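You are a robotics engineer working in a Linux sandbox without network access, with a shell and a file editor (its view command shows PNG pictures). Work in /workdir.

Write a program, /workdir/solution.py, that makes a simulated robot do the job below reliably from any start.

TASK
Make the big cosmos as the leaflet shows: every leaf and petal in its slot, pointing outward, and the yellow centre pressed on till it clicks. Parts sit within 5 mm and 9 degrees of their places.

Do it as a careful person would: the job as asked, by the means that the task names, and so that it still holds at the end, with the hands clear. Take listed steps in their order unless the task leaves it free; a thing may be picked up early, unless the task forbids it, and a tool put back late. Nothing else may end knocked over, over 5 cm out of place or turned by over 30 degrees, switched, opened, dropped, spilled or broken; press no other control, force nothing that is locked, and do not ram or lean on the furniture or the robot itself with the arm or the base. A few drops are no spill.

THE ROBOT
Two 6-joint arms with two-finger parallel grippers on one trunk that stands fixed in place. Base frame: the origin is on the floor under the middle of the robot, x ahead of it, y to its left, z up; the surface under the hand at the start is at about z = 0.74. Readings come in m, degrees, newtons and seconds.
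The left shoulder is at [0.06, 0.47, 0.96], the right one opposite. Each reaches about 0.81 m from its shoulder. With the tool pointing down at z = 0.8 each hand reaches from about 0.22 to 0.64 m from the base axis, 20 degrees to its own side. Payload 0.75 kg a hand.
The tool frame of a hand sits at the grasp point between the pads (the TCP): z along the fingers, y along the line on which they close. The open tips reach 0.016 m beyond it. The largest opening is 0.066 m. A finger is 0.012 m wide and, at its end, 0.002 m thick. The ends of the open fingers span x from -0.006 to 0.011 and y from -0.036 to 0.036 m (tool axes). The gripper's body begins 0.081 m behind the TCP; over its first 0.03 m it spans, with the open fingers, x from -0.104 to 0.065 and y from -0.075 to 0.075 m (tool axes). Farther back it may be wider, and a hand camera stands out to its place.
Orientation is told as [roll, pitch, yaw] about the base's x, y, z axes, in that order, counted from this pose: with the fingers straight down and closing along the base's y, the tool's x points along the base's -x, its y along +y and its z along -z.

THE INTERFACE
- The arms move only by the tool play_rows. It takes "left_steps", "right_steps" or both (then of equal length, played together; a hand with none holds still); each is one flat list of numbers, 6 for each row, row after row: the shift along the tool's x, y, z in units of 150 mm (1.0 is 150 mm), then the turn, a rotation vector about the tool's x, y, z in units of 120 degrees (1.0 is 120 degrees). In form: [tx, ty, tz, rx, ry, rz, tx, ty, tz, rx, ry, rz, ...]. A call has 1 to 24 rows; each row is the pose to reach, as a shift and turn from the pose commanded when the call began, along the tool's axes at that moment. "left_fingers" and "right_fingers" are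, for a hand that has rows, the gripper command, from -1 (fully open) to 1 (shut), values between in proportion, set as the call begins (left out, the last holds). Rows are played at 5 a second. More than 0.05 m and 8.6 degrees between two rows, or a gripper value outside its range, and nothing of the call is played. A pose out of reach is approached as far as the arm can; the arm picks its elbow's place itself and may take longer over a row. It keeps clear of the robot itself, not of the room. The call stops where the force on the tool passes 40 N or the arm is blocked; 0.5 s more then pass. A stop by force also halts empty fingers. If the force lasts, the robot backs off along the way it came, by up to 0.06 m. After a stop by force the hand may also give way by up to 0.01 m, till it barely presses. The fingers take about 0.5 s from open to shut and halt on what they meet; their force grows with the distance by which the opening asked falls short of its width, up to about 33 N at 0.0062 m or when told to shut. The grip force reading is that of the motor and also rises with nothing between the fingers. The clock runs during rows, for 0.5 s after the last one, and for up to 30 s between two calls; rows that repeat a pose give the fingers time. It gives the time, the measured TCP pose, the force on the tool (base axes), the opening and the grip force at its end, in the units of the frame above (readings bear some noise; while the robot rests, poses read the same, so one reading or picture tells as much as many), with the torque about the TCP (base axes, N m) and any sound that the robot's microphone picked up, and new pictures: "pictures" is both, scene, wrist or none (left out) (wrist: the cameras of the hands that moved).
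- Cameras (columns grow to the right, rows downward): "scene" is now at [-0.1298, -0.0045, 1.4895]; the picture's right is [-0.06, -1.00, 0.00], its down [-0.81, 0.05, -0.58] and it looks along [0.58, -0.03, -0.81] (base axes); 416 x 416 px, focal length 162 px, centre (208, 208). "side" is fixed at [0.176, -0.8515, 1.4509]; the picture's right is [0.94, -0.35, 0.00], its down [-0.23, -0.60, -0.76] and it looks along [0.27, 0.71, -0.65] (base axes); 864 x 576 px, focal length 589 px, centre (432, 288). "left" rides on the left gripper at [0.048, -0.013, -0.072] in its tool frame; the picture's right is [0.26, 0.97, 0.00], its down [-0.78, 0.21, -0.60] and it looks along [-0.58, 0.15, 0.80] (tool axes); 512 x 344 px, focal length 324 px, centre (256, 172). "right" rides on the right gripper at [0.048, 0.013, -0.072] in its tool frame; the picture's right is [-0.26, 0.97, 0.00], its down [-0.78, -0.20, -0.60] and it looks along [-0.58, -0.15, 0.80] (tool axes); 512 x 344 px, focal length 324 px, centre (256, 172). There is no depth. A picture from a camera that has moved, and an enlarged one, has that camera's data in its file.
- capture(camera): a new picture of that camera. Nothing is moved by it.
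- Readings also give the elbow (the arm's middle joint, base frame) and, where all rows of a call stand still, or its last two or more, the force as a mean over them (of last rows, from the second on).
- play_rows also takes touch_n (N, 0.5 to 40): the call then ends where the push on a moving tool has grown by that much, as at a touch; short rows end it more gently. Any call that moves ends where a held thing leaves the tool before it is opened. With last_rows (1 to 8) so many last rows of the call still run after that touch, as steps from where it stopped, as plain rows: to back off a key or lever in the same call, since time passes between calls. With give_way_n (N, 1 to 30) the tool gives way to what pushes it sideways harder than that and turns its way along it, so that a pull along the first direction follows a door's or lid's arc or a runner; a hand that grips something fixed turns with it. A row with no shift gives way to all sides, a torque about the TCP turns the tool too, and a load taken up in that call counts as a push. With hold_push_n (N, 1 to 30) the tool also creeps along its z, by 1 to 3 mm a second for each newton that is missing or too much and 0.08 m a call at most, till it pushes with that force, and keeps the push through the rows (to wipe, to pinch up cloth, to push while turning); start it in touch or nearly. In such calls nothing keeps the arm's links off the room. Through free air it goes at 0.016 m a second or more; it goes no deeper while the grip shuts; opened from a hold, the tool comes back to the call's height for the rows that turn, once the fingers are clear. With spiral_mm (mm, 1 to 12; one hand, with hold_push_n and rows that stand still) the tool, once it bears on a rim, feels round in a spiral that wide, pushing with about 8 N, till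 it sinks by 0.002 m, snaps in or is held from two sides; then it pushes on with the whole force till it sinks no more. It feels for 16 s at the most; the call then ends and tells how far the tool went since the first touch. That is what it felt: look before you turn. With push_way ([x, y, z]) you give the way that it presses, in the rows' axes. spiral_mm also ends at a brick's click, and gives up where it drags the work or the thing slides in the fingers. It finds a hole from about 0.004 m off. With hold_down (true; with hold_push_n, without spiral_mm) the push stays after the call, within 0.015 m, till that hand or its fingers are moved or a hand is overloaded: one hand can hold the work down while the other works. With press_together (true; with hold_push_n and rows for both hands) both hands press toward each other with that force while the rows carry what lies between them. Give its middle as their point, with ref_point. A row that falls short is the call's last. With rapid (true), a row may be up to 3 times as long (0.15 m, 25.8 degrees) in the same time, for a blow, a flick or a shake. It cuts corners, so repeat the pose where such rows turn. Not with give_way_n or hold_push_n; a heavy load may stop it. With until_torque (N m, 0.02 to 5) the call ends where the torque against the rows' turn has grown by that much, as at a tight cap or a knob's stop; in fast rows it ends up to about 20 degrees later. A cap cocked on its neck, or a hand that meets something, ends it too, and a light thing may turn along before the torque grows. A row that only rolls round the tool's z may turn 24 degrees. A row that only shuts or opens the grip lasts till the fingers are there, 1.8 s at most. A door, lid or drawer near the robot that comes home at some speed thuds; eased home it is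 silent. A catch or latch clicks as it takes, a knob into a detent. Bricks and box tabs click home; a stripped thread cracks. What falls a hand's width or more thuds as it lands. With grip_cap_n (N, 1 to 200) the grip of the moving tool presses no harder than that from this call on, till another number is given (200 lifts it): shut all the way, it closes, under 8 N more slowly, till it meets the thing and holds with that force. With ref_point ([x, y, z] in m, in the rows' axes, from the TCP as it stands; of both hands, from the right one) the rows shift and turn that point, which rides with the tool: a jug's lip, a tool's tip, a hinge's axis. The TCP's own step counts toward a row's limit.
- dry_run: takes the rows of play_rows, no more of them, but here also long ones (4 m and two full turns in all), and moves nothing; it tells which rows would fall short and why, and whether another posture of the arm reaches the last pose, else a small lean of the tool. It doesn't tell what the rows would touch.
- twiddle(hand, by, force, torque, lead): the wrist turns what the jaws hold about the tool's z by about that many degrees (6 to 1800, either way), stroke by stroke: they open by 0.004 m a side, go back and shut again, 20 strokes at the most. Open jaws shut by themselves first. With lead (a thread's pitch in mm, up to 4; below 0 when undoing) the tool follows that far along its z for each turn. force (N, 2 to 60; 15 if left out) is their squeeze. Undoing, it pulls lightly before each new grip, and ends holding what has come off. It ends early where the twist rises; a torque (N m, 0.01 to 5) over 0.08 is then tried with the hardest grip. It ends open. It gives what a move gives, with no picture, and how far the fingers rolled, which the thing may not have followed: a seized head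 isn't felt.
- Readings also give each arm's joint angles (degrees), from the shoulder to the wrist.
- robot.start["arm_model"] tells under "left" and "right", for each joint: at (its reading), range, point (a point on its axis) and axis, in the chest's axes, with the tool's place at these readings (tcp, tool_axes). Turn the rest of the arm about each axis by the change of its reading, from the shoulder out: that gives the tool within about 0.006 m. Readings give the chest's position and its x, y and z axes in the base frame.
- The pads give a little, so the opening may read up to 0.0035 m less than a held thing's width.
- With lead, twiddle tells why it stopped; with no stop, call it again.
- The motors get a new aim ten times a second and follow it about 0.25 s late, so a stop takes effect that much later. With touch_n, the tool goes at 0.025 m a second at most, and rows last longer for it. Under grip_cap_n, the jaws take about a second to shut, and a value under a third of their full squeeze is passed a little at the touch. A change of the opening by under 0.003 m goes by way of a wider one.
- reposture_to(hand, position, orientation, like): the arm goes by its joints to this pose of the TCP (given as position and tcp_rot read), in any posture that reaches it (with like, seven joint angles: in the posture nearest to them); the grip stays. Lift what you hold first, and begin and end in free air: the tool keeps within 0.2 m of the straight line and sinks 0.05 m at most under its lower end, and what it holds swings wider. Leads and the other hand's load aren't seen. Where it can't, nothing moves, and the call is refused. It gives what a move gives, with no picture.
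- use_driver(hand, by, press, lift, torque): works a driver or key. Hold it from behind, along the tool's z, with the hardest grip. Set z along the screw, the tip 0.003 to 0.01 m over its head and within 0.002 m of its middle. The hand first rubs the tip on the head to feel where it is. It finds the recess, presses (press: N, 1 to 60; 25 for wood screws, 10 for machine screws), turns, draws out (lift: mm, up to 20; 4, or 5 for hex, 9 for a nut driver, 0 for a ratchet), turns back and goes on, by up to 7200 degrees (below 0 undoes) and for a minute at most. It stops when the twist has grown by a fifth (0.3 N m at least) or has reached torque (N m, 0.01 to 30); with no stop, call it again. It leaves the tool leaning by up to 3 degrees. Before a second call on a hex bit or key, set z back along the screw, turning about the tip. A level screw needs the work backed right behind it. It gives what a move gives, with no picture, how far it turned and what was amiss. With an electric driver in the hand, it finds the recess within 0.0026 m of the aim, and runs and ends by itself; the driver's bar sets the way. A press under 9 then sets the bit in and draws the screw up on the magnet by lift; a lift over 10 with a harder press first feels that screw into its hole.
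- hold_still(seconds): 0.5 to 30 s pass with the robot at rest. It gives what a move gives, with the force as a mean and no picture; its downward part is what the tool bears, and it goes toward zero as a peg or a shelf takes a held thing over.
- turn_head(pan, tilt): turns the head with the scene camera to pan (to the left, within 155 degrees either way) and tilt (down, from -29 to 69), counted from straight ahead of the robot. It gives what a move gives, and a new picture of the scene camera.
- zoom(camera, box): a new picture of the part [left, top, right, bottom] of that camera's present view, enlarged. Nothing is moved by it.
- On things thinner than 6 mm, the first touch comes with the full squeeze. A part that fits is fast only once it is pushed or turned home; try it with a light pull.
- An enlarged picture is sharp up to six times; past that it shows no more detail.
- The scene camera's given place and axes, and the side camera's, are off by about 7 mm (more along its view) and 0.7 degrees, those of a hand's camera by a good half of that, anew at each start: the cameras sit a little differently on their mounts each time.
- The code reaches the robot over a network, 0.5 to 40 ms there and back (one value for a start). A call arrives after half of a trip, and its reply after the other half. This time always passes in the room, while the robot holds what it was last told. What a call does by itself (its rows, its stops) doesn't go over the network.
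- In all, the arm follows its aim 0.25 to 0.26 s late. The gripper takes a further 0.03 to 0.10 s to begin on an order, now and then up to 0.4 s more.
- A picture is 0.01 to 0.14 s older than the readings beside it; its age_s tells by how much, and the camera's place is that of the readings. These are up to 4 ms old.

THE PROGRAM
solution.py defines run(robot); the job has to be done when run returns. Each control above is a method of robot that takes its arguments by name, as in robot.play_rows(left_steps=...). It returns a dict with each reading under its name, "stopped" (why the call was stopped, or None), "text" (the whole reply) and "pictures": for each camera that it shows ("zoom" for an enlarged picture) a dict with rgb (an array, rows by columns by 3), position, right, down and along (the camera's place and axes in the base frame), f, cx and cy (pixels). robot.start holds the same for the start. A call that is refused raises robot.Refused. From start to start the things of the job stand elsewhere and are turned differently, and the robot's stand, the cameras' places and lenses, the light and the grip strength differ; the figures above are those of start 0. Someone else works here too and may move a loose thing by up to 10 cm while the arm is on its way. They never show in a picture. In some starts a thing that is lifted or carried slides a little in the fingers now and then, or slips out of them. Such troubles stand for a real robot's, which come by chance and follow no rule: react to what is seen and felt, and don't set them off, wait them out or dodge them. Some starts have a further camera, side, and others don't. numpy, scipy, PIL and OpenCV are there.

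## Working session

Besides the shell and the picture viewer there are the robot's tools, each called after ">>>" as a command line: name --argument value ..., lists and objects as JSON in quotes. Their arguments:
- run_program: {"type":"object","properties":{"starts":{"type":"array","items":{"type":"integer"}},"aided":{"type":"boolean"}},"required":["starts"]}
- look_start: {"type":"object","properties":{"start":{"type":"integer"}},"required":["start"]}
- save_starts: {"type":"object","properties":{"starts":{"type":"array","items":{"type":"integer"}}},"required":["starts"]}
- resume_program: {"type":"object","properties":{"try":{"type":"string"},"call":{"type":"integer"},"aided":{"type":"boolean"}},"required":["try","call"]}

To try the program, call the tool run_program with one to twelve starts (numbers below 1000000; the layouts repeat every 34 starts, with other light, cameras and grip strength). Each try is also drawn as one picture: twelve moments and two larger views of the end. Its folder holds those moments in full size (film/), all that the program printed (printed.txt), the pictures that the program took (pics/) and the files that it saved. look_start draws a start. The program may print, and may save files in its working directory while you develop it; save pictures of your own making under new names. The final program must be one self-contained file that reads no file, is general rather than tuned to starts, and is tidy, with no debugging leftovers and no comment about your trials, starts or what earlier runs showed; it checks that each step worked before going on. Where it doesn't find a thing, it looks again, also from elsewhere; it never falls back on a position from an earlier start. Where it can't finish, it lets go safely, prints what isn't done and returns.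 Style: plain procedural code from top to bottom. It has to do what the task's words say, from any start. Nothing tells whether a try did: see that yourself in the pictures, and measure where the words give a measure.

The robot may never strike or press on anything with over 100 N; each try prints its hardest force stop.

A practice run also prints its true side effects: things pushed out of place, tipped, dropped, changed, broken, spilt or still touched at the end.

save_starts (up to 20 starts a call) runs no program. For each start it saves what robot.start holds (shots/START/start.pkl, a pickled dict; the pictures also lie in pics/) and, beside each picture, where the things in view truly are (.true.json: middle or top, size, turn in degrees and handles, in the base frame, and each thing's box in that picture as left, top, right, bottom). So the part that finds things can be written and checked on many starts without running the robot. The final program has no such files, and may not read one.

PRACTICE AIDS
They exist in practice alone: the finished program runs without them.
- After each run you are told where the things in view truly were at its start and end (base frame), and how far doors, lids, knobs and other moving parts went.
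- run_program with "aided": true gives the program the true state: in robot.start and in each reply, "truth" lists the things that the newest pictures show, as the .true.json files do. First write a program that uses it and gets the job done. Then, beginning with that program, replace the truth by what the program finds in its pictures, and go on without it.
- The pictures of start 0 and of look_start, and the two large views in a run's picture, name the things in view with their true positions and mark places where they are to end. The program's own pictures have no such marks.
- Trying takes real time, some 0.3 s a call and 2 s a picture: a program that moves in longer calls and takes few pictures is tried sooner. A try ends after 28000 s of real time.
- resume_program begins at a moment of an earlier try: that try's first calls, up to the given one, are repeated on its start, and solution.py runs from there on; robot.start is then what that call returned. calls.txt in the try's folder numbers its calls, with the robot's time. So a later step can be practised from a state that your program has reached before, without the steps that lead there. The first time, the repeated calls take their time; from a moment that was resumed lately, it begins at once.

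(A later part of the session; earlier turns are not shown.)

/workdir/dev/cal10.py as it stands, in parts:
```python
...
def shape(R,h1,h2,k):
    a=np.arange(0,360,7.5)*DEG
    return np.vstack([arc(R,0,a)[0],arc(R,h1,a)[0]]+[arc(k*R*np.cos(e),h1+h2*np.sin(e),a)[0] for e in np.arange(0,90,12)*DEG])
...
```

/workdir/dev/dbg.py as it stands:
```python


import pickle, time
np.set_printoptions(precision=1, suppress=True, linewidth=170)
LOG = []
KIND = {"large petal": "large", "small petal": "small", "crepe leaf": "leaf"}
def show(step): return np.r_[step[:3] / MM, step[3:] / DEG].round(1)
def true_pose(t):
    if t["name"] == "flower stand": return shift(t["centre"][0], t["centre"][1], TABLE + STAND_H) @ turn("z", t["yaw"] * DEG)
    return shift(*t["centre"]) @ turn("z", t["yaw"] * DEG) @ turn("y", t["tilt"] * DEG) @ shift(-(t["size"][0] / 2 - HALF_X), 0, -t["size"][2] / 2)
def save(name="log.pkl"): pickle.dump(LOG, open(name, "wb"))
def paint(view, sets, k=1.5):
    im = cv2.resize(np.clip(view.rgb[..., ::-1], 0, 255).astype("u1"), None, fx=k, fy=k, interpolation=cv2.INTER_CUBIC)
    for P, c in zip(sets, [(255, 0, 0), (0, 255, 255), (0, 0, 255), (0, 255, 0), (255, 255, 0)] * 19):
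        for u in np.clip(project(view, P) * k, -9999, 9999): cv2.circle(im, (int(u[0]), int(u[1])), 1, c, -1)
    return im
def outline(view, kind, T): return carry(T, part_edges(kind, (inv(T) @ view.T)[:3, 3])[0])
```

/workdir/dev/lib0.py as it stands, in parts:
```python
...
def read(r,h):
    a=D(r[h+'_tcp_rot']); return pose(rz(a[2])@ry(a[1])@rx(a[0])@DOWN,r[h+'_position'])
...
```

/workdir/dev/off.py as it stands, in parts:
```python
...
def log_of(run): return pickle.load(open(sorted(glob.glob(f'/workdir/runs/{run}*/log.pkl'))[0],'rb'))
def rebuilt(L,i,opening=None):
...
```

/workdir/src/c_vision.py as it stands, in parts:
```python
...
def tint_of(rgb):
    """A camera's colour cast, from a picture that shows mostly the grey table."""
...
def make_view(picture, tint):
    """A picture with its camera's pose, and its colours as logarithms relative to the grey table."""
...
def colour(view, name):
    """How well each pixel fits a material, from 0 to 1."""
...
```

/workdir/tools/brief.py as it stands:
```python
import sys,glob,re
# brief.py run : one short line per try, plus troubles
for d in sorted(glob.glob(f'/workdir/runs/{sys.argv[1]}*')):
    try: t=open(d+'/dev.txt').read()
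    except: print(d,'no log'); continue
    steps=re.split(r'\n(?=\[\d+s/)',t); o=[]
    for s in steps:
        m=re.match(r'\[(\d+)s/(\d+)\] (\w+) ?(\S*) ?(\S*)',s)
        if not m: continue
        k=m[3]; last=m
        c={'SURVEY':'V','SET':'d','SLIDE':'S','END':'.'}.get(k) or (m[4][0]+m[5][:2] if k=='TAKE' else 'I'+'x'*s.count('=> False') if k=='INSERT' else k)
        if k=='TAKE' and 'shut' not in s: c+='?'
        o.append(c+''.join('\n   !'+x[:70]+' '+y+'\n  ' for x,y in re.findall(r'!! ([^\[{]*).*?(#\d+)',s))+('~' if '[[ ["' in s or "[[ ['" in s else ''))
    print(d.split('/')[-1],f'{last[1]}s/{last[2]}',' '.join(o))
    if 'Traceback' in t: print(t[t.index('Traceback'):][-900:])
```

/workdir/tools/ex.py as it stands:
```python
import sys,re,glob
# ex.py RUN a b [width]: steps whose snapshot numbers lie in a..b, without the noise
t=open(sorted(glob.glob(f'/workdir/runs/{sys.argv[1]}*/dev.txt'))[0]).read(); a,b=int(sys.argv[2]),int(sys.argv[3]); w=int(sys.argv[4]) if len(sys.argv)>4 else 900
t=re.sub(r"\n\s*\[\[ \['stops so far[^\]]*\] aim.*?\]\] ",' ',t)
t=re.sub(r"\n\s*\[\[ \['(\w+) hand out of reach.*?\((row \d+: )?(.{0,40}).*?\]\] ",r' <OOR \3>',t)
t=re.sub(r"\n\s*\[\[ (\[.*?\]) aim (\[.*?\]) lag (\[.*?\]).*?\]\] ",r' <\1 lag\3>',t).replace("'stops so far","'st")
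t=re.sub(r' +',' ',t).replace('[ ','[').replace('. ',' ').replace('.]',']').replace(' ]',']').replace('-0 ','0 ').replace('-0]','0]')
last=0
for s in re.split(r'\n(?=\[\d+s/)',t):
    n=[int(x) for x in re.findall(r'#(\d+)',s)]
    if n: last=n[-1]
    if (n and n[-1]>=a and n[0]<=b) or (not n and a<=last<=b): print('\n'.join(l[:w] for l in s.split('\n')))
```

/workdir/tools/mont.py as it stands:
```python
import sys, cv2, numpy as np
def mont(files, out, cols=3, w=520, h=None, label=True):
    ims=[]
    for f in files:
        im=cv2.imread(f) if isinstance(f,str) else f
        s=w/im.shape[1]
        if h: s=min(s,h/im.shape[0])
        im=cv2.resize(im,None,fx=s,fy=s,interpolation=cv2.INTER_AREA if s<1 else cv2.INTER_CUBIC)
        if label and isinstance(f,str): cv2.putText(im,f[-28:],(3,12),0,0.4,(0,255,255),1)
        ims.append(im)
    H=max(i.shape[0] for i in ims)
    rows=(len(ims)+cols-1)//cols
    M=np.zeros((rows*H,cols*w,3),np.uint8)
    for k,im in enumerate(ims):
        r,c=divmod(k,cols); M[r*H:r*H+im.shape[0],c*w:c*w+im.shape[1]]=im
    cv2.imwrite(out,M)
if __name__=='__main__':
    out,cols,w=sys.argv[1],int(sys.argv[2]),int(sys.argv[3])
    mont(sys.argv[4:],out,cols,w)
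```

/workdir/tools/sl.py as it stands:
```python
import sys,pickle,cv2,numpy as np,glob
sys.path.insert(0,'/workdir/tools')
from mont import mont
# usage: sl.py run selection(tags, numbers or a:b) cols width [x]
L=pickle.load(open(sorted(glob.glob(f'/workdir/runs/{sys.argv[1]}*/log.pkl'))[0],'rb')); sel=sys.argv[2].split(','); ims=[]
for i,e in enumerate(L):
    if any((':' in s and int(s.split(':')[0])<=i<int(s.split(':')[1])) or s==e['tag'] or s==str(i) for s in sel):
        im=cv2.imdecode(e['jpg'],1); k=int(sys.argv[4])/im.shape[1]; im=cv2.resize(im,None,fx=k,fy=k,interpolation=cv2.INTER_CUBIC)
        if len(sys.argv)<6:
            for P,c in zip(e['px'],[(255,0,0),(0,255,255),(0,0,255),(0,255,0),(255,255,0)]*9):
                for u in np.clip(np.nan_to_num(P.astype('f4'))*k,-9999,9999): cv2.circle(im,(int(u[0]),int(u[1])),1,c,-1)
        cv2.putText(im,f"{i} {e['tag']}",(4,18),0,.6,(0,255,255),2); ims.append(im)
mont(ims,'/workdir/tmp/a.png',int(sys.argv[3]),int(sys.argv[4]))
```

```bash
cd /workdir; python tools/ex.py 026_start9 262 300 330 | head -40
```

```text
[2005s/1354] INSERT small 1 w0.573 held #262 0.94 d [0.5 0 -0.8 0.7] stand #263 0.63 [-0.4 -1.2 -2.8 -0.1] tw[1.5 0.3 -1.3] held #264 0.92 d [-0.2 0.2 0.1 -0.3] stand #266 0.69 [0.5 0.1 0.5 -0.2] 
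 PUSH from [0.1 -1 10.2] T[0.5 -1.3 8.4 0 1 0] sunk [-1.8 -0.1 -0.5] 3x held #267 0.8 d [-0.4 0.2 0.6 -0.6] => True [-1.7 0.3 -12.9] T[0.1 -0.9 -14 0 0 0] stand #268 0.63 [0.3 0 0.2 0.2] SEAT #269 [0.89, 0.89, 0.88, 0.17] proud 0.1 T[-0.5 -0.4 -0.2 0 4 0] @958
[2070s/1382] TAKE right small [644 -107] up[-72 -3 69] grip16 -95[3.3 0 17.9] askew25 cost2.41 w0.567 see #270 [0.78, 0.44] [-7 0 1 -1 1 -2] fol #271 0.66 [-1 0 -1 1 0 0] fol #272 0.65 [2 2 -1 1 -2 -2] at [-0.5 0.2 -0.2] shut5.4 held #273 0.4 -89[4.9 -0.6 15.3] d [-2.3 0.8 -0.4 -4.8] @972
[2102s/1413] SET DOWN risk0.0 [350 -500 742] -90
[2151s/1437] SURVEY #274 stand [372 -8] 116 sm0.58 ce0.86 in: la [7 9 8 9 9 6 9 8] in: sm [8 8 9 9] in: le [4 3] @985
[2154s/1437] TAKE left small [736 651] up[-73 -62 27] grip18 -115[2.5 0 17.4] askew0 cost2.16 w0.545 
 !! the small part is not where it was seen [] {'stand': 0.87, 'part': 0.23, 'track': 1.75} #275
[2186s/1460] SURVEY #276 stand [372 -8] 116 sm0.56 ce0.83 in: la [7 9 7 9 9 6 9 8] in: sm [8 8 9 9] in: le [4 3] @994
[2190s/1460] TAKE left small [624 615] up[-84 15 51] grip14 -78[2.5 0 18.4] askew0 cost1.61 w0.557 
 !! the small part is not where it was seen [] {'stand': 0.87, 'part': 0.08, 'track': 1.74} #277
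[2219s/1484] SURVEY #278 stand [372 -8] 116 sm0.55 ce0.87 in: la [7 9 8 9 9 6 9 8] in: sm [8 8 9 9] in: le [4 3] @1004
[2226s/1484] SLIDE to [430 -39] 157 stand #279 0.65 [-1.3 0.7 -1.2 -0.1] tw[1.4 0.3 -1.3] stand #280 0.65 [0.6 -0.2 1.7 0.3] tw[1.4 0.5 -1.4] at [0.2 0.2 0] shut15.4 
[2292s/1526] SURVEY #281 stand [430 -41] 153 sm0.54 ce0.87 in: la [8 9 7 9 9 5 9 9] in: sm [8 8 9 8] in: le [8 6] @1024
[2304s/1526] SLIDE to [475 -87] -166 stand #282 0.6 [-0.1 -3.6 2.3 -0.1] tw[0.9 0.6 -1.4] stand #283 0.77 [0.7 0.3 1.6 -0.2] tw[1.1 1 -1.5] at [0.3 -0.8 -0.6] shut15.5 
[2374s/1573] SURVEY #284 stand [474 -89] -166 sm0.53 ce0.76 in: la [9 8 7 9 9 6 8 8] in: sm [8 9 9 8] in: le [8 2] @1043
[2385s/1573] SLIDE to [455 -66] -78 stand #285 0.69 [-1.4 -3.1 2 0.1] tw[1.1 0.5 -1.6] stand #286 0.67 [0.9 0.6 2.4 0.1] tw[1.2 0.6 -1.6] at [-0.6 -0.6 -0.1] shut15.5 
[2449s/1620] SURVEY #287 stand [454 -67] -74 sm0.56 ce0.85 in: la [9 8 5 9 9 7 9 7] in: sm [9 9 8 9] in: le [3 8] @1063
[2458s/1620] SLIDE to [498 -133] -99 stand #288 0.67 [-1.3 -2.1 2.2 0.1] tw[1.7 0.3 -1.6] stand #289 0.66 [1.6 -0.2 1.9 0.2] tw[1.5 0.6 -1.7] at [-0.6 -0.4 -0.4] shut15.5 
[2518s/1664] SURVEY #290 stand [497 -135] -97 sm0.54 ce0.87 in: la [9 7 5 9 9 8 9 7] in: sm [9 9 8 8] in: le [7 7] @1082
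[2529s/1664] SLIDE to [564 -176] -123 stand #291 0.7 [-0.2 0.4 6 0.1] tw[1.7 0.2 -1.5] stand #292 0.72 [-0.8 -1.4 -1.2 -0.1] tw[1.7 0.6 -1.6] at [-1.4 0.8 -0.8] shut15.4 
[2598s/1716] SURVEY #293 stand [564 -175] -120 sm0.51 ce0.77 in: la [9 7 5 8 9 7 9 8] in: sm [8 9 8 7] in: le [8 7] @1105
[2609s/1716] SLIDE to [588 -229] -172 stand #294 0.76 [-3.4 -2.1 3.6 -0.1] tw[1.3 0.2 -1.6] stand #295 0.71 [0.2 1.8 0.4 0.2] tw[1.3 0.3 -1.5] at [0.2 -1.7 -1.3] shut15.7 
[2677s/1759] SURVEY #296 stand [586 -234] -175 sm0.55 ce0.87 in: la [8 8 7 8 7 6 8 9] in: sm [8 9 9 7] in: le [8 3]
[2677s/1759] END 
```

```bash
cd /workdir; python tools/sl.py 026_start9 274 1 1664; cp tmp/a.png tmp/b.png; python tools/sl.py 026_start8 246 1 1664; python - <<'E'
import cv2,numpy as np
a=cv2.imread('/workdir/tmp/a.png');b=cv2.imread('/workdir/tmp/b.png');cv2.imwrite('/workdir/tmp/a.png',np.vstack([b,a]))
E
```

```text
(no output)
```

View /workdir/tmp/a.png

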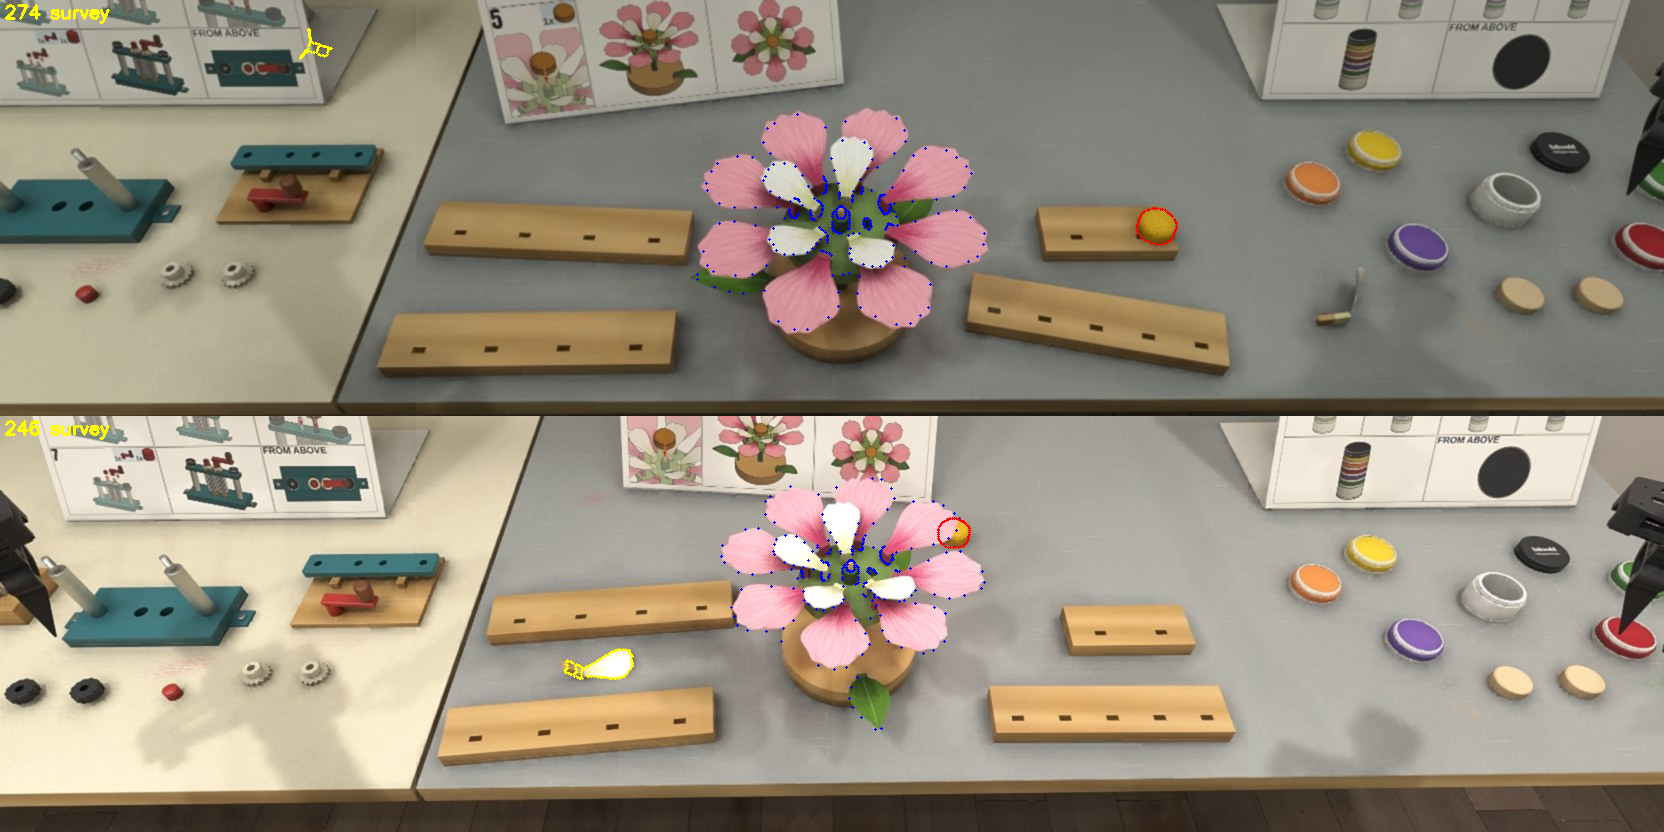

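```bash
cd /workdir; grep -l "held thing" runs/*/dev.txt; grep -h -o "!! [^[{]*" runs/02[0-6]*/dev.txt | sed 's/left\|right\|small\|large\|leaf\|centre/X/g; s/row [0-9]*/row/' | sort | uniq -c | sort -rn; ls runs/026_start8
```

```text
runs/020_start0/dev.txt
runs/020_start1/dev.txt
runs/025_start1/dev.txt
runs/025_start7/dev.txt
runs/026_start8/dev.txt
     52 !! the X part was lost from sight 
     33 !! the stand is not where it was seen 
     25 !! there is no room to set the part down 
     24 !! dropped on purpose 
     20 !! something is in the X hand's way 
     19 !! no X part can be taken as things stand 
     14 !! the X arm did not get where it was sent 
      9 !! the fingers missed the X part 
      9 !! the X part is not where it was seen 
      6 !! the X arm was stopped: stopped in row (X hand): the held thing X the tool; the commanded pose is now the measured one 
      2 !! the X part is not in the hand as it should be 
      2 !! the X arm was stopped: stopped in row (X hand): the force on the tool passed its limit at 46 N (the readings are from after the stop); the commanded pose is now the measured one 
      1 !! the X wrist can't turn that far 
      1 !! the X part is not in its slot 
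      1 !! the X part does not sit well 
      1 !! the X arm was stopped: stopped in row (X hand): the force on the tool passed its limit at 55 N (the readings are from after the stop); the commanded pose is now the measured one 
      1 !! the X arm was stopped: stopped in row (X hand): the force on the tool passed its limit at 45 N (the readings are from after the stop); the commanded pose is now the measured one 
      1 !! the X arm was stopped: stopped in row (X hand): the force on the tool passed its limit at 43 N (the readings are from after the stop); the commanded pose is now the measured one 
      1 !! the X arm was stopped: stopped in row (X hand): the force on the tool passed its limit at 42 N (the readings are from after the stop); the commanded pose is now the measured one 
calls.txt
dev.txt
film
film.png
log.pkl
pics
printed.txt
solution.py
states.pkl
```

```bash
cd /workdir; python tools/ex.py 026_start8 62 75 420 | head; grep -B3 -h "held thing" runs/0*/dev.txt | grep -o "^\[[0-9]*s/[0-9]*\] [A-Z ]*[a-z ]*\|stopped in row.\{0,140\}" | head -40
```

```text
[593s/376] TAKE left large [375 68] up[-23 1 97] grip7 -24f[-2 0 20] askew0 cost1.22 w0.551 see #61 [0.88] [0 7 -3 1 -4 1] fol #62 0.83 [-4 -3 0 0 -2 0] fol #63 0.86 [0 -1 0 -1 3 0] at [-0.5 0 -0.5] shut10.8 held #64 0.96 -24f[-2 0.1 20] d [-0.4 0.1 -0.5 -0.4] @242
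[618s/394] SET DOWN risk0.0 [550 450 741] -30 @250
[642s/411] TAKE left small [389 -15] up[-73 0 67] grip15 -78f[2.5 0 18.4] askew25 cost1.96 w0.498 see #65 [1.0] [-3 -6 6 0 0 0] fol #66 0.84 [-3 -1 -3 -2 0 0] fol #67 0.88 [-1 0 0 0 0 0] at [0.5 -0.2 0.7] shut11.4 held #68 0.79 -77f[3.3 0.1 16.8] d [0.6 0.7 -0.5 0.8] @266
[678s/442] SET DOWN risk0.0 <[] lag[0.9 2.4 1.4 -0.7 -1.1 0.2]>
 !! the left arm was stopped: stopped in row 3 (left hand): the held thing left the tool; the commanded pose is now the measured one [1.0] {'stand': 0.98, 'part': 0.77, 'track': 2.53} #69
[733s/462] SURVEY #70 stand [553 -89] -39 la0.97 la0.94 la0.94 la0.90 la0.90 la0.90 la0.76 la0.74 sm0.96 sm0.96 sm0.93 sm0.91 sm0.79 ce0.80 in: le [8 9] @277
[734s/462] SLIDE to [386 37] -75 stand #71 0.92 [14.8 -10 5.2 1.6] tw[-3.9 1.6 -2.4] stand #72 0.91 [1.3 -1.3 0.9 -0.1] tw[-3.9 1.7 -2.3] at [-0.6 -0.1 -0.4] shut15.9 
[791s/505] SURVEY #73 stand [393 28] -75 la0.97 la0.96 la0.94 la0.94 la0.91 la0.90 la0.75 la0.72 sm0.97 sm0.96 sm0.93 sm0.83 sm0.77 ce0.81 in: le [9 8] @298
[793s/505] TAKE left large [348 415] up[-46 -2 88] grip6 -24[-2 0 20] askew0 cost0.04 w0.297 see #74 [0.87] [5 16 -1 0 2 0] fol #75 0.98 [4 -3 0 2 -3 0] fol #76 0.91 [0 -2 0 0 0 0] at [0.8 -0.7 -0.4] shut10.9 held #77 0.84 -24[-1.7 0.4 20] d [0.1 -0.6 -0.6 0.1] @310
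[355s/197] SET DOWN 
stopped in row 2 (left hand): the held thing left the tool; the commanded pose is now the measured one [0.83] {'stand': 1.0, 'part': 0.9, 'track': 1.88} #
[303s/150] SET DOWN 
stopped in row 7 (right hand): the held thing left the tool; the commanded pose is now the measured one [0.9] {'stand': 0.6, 'part': 0.21, 'track': 1.34} 
stopped in row 2 (right hand): the held thing left the tool; the commanded pose is now the measured one [0.86] {'stand': 0.8, 'part': 0.45, 'track': 0.99}
[2098s/1356] SURVEY 
[2098s/1356] SET DOWN 
stopped in row 24 (right hand): the held thing left the tool; the commanded pose is now the measured one [0.59] {'stand': 0.24, 'part': 0.4, 'track': 1.66
[1200s/890] SET DOWN 
[1217s/902] TAKE right large 
[1252s/932] INSERT large 
stopped in row 9 (right hand): the held thing left the tool; the commanded pose is now the measured one [0.64] {'stand': 0.91, 'part': 0.47, 'track': 1.75
[642s/411] TAKE left small 
[678s/442] SET DOWN risk
stopped in row 3 (left hand): the held thing left the tool; the commanded pose is now the measured one [1.0] {'stand': 0.98, 'part': 0.77, 'track': 2.53} 
```

```bash
cd /workdir; for s in 2 5; do python tools/brief.py 026_start$s | tr -d '\n' | sed 's/ \+/ /g; s/!dropped on purpose/DROP/g; s/the //g' | cut -c1-2600; echo; done; cat tools/mkdrop.py | cut -c1-220
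```

```text
026_start2 2655s/1884 V S V rle DROP DROP #8 ~ V rle? !something is in right hand's way #13 V rle? !something is in right hand's way #18 V rle~ d rle DROP DROP #28 ~ V rle d rle DROP DROP #38 ~ V lla DROP DROP #44 ~ V lla d lsm d lla DROP DROP #58 ~ V S V lla d lce d S V lla DROP DROP #78 ~ V rsm DROP DROP #85 ~ V rsm? rsm DROP DROP #92 ~ V rsm? rsm d V rsm d lsm DROP DROP #108 ~ V rle DROP DROP #114 ~ V SEARCH V rsm d S V SEARCH V S V SEARCH V lle? !leaf part was lost from sight #130 V SEARCH V lle? lle? lle? !leaf part was lost from sight #136 V SEARCH V lle? !leaf part was lost from sight #140 V SEARCH V lle? !leaf part was lost from sight #144 V SEARCH V lle? !leaf part was lost from sight #148 V SEARCH V lle? lle? !leaf part was lost from sight #153 V SEARCH V lle? lle? lle? lle? lle? !leaf part was lost from sight #161 V SEARCH V lle? lle? lle? lle? lle? lle? lle? !leaf part was lost from sight #171 V SEARCH V lle? lle? !leaf part was lost from sight #176 V SEARCH V S V .

026_start5 2610s/1936 V lla d lla d lsm d rle d S V lla DROP DROP #25 ~ V lla DROP DROP #31 ~ V lla DROP DROP #37 ~ V lsm DROP DROP #43 ~ V lsm DROP DROP #49 ~ V lsm !left wrist can't turn that far #54 V DROP DROP #56 ~ V rle DROP DROP #62 ~ V rle d lle DROP DROP #73 ~ V rle d lle? rle d lle DROP DROP #91 ~ V lla DROP DROP #97 V lla DROP DROP #103 ~ V lla DROP DROP #109 V lsm DROP DROP #116 ~ V rsm d lsm DROP DROP #126 ~ V lsm? !small part is not where it was seen #128 V lsm? lsm? !small part is not where it was seen #131 V lsm? lle d S V lsm? !small part is not where it was seen #142 V rsm? rsm? rsm? !small part was lost from sight #147 V rsm? !small part was lost from sight #150 V rsm? !small part is not where it was seen #152 V rsm? rsm? !small part was lost from sight #156 V S V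 lsm? !small part was lost from sight #162 V lsm? lsm? !small part was lost from sight #166 V lsm? lsm? S V lsm? S V rsm? rsm? rsm? rsm? lsm? !small part was lost from sight #182 V lsm? lsm? lsm? lsm? lsm? !small part was lost from sight #190 V rsm? rsm? !small part is not where it was seen #193 V lsm? !small part was lost from sight #196 V lsm? .

import sys,pickle
keys=[tuple(map(float,pickle.load(open(f'/workdir/shots/{s}/start.pkl','rb'))['left_position'])) for s in sys.argv[1:]]
open('/workdir/dev/drop.py','w').write('''
DROP_AT = %r
DROP = dict(n=0, on=False)
_insert0, _phase0, _run0 = insert, phase_of, run
def insert(job, arm, index, spin):
    if not DROP["on"]: return _insert0(job, arm, index, spin)
    here = reading(arm); T = nudged(here, RANDOM.uniform(0, 0.6) * (job.stand - here)[:3, 3]); T[2, 3] = 0.97; T[0, 3] = max(T[0, 3], 0.4)
    _head(f"DROP {arm.kind}"); DROP["n"] += 1
    travel(arm, T); grip(arm, OPEN); arm.kind = None
    raise Trouble("dropped on purpose")
def phase_of(job):
    if not DROP["on"]: return _phase0(job)
    return ("leaf", "large", "small")[(DROP["n"] // 3 + DROP["k"]) %% 3]
_choose_pick0 = choose_pick
def choose_pick(job, parts, onward):
    if DROP["on"] and DROP["n"] %% 3 and "first" in DROP:
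        new = [p for p in parts if all(norm(place_of(p) - q) > 0.02 for q in DROP["first"])]
        if new and parts and parts[0].kind == phase_of(job): return _choose_pick0(job, new, onward)
    elif DROP["on"]: DROP["first"] = [place_of(p) for p in job.parts]
    return _choose_pick0(job, parts, onward)
def run(robot):
    global MOST_TROUBLES
    near = [norm(np.array(k) - robot.start["left_position"]) < 0.002 for k in DROP_AT]
    if any(near): DROP.update(on=True, k=near.index(True)); MOST_TROUBLES = 70
    _run0(robot)
''' % (keys,))
```

```bash
cd /workdir; python tools/sl.py 026_start5 126:134 3 620
```

```text
(no output)
```

View /workdir/tmp/a.png

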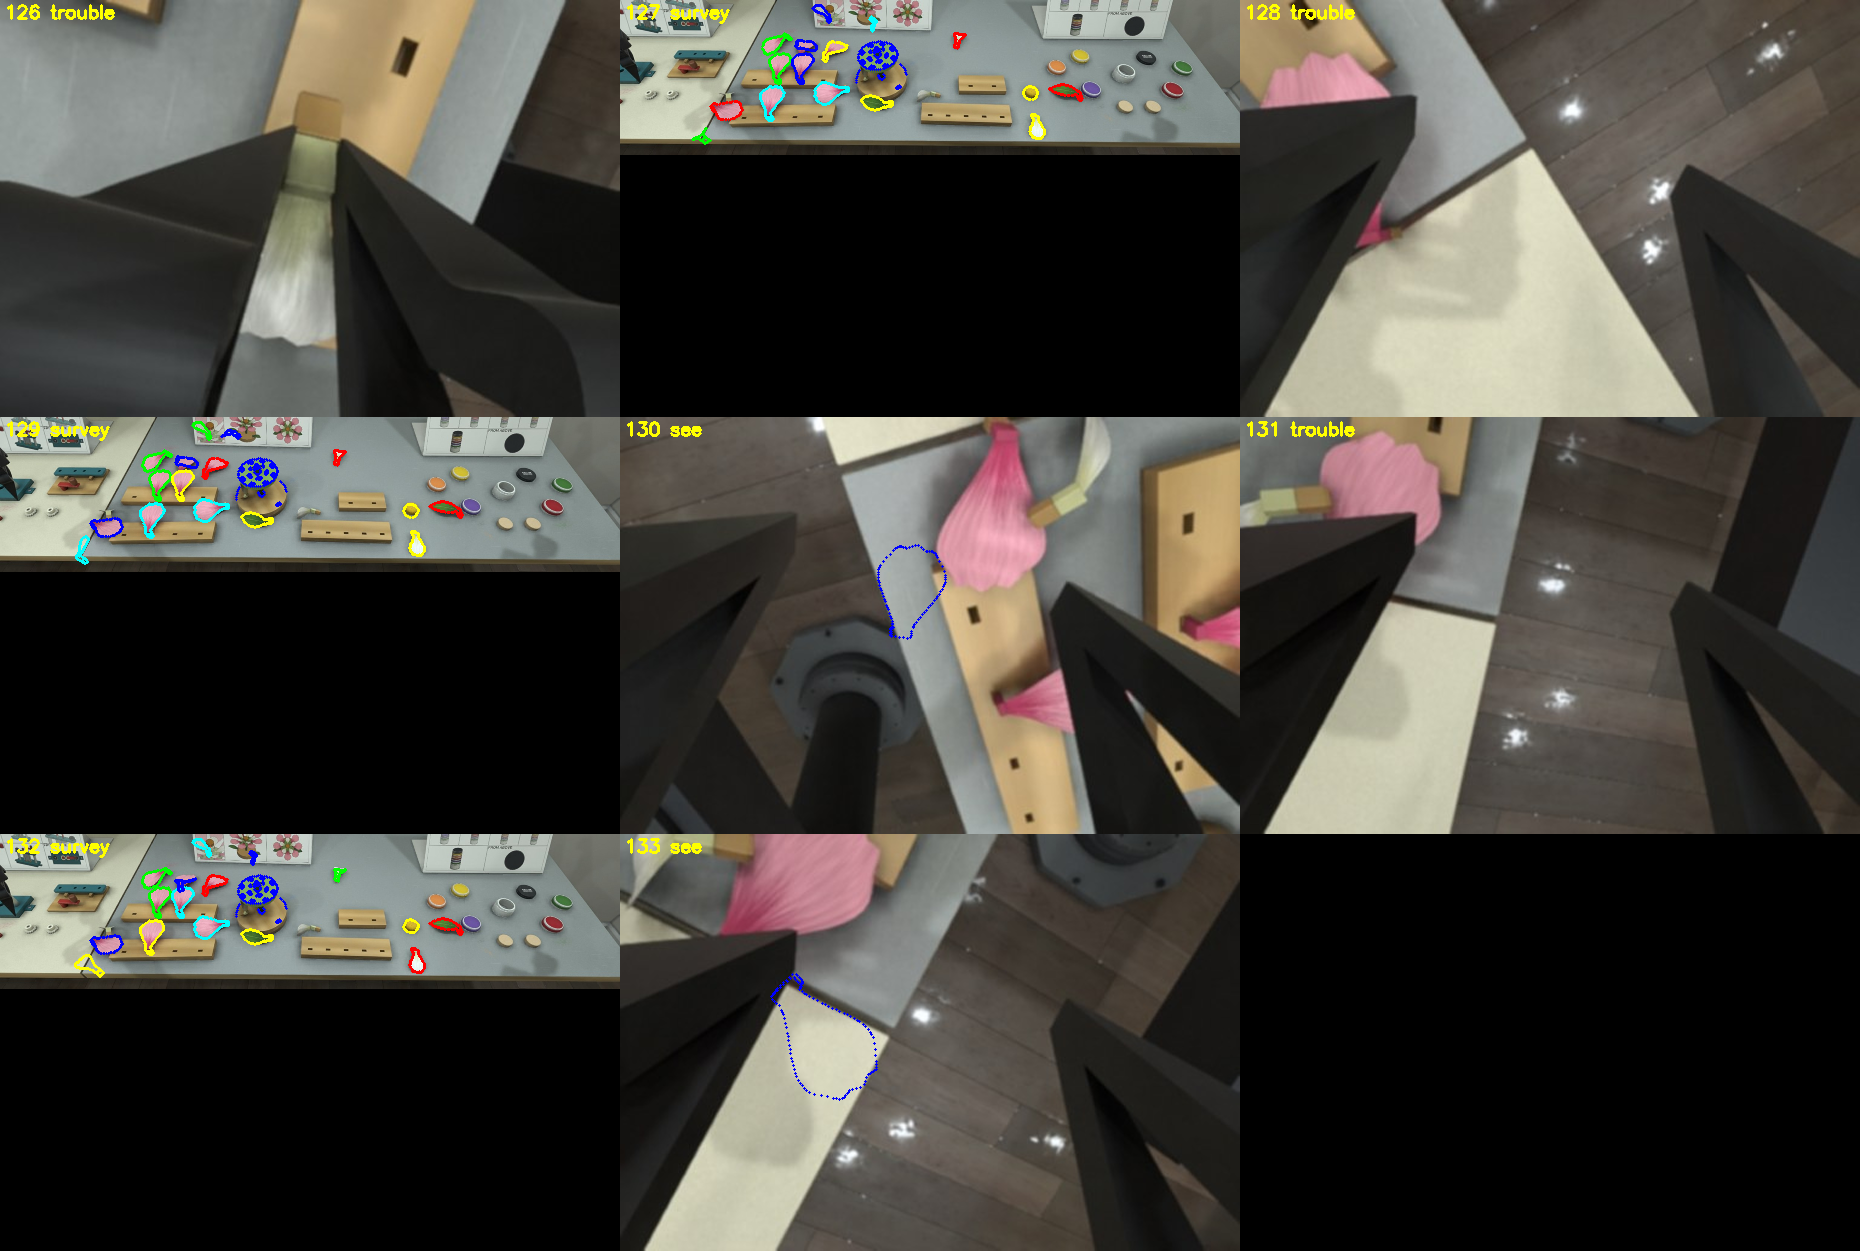

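```bash
cd /workdir; cat > dev/t_col.py <<'E'
exec(open('/workdir/dev/off.py').read())
def survey_view(L,i):
    e=L[i]; rgb=cv2.imdecode(e['jpg'],1)[...,::-1].astype('f4'); T=e['T']; w=rgb.shape[1]//4
    v=make_view(dict(rgb=rgb,right=T[:3,0],down=T[:3,1],along=T[:3,2],position=T[:3,3],f=e['f'],cx=e['centre'][0],cy=e['centre'][1]),tint_of(rgb[:,w+w//2:3*w]))
    v.rgb=rgb; return v
def maps(v,box,k):
    x0,y0,x1,y1=box; a=v.rgb[y0:y1,x0:x1,::-1].astype('u1'); b=(np.dstack([colour(v,'small'),colour(v,'pale'),colour(v,'wood')])*255)[y0:y1,x0:x1].astype('u1')
    return [cv2.resize(i,None,fx=k,fy=k,interpolation=cv2.INTER_CUBIC) for i in (a,b)]
if __name__=='__main__':
    L=log_of('026_start5'); v=survey_view(L,127); ims=maps(v,(180,150,900,400),2.5)
    L9=log_of('026_start9'); ims2=maps(survey_view(L9,274),(1200,200,1480,380),2.5)
    h=maps(rebuilt(L,130),(300,0,512,180),2.5)
    r=np.hstack([cv2.resize(i,(450,330)) for i in ims2+h])
    cv2.imwrite('/workdir/tmp/a.png',np.vstack(ims+[r]))
E
python dev/t_col.py
```

```text
(no output)
```

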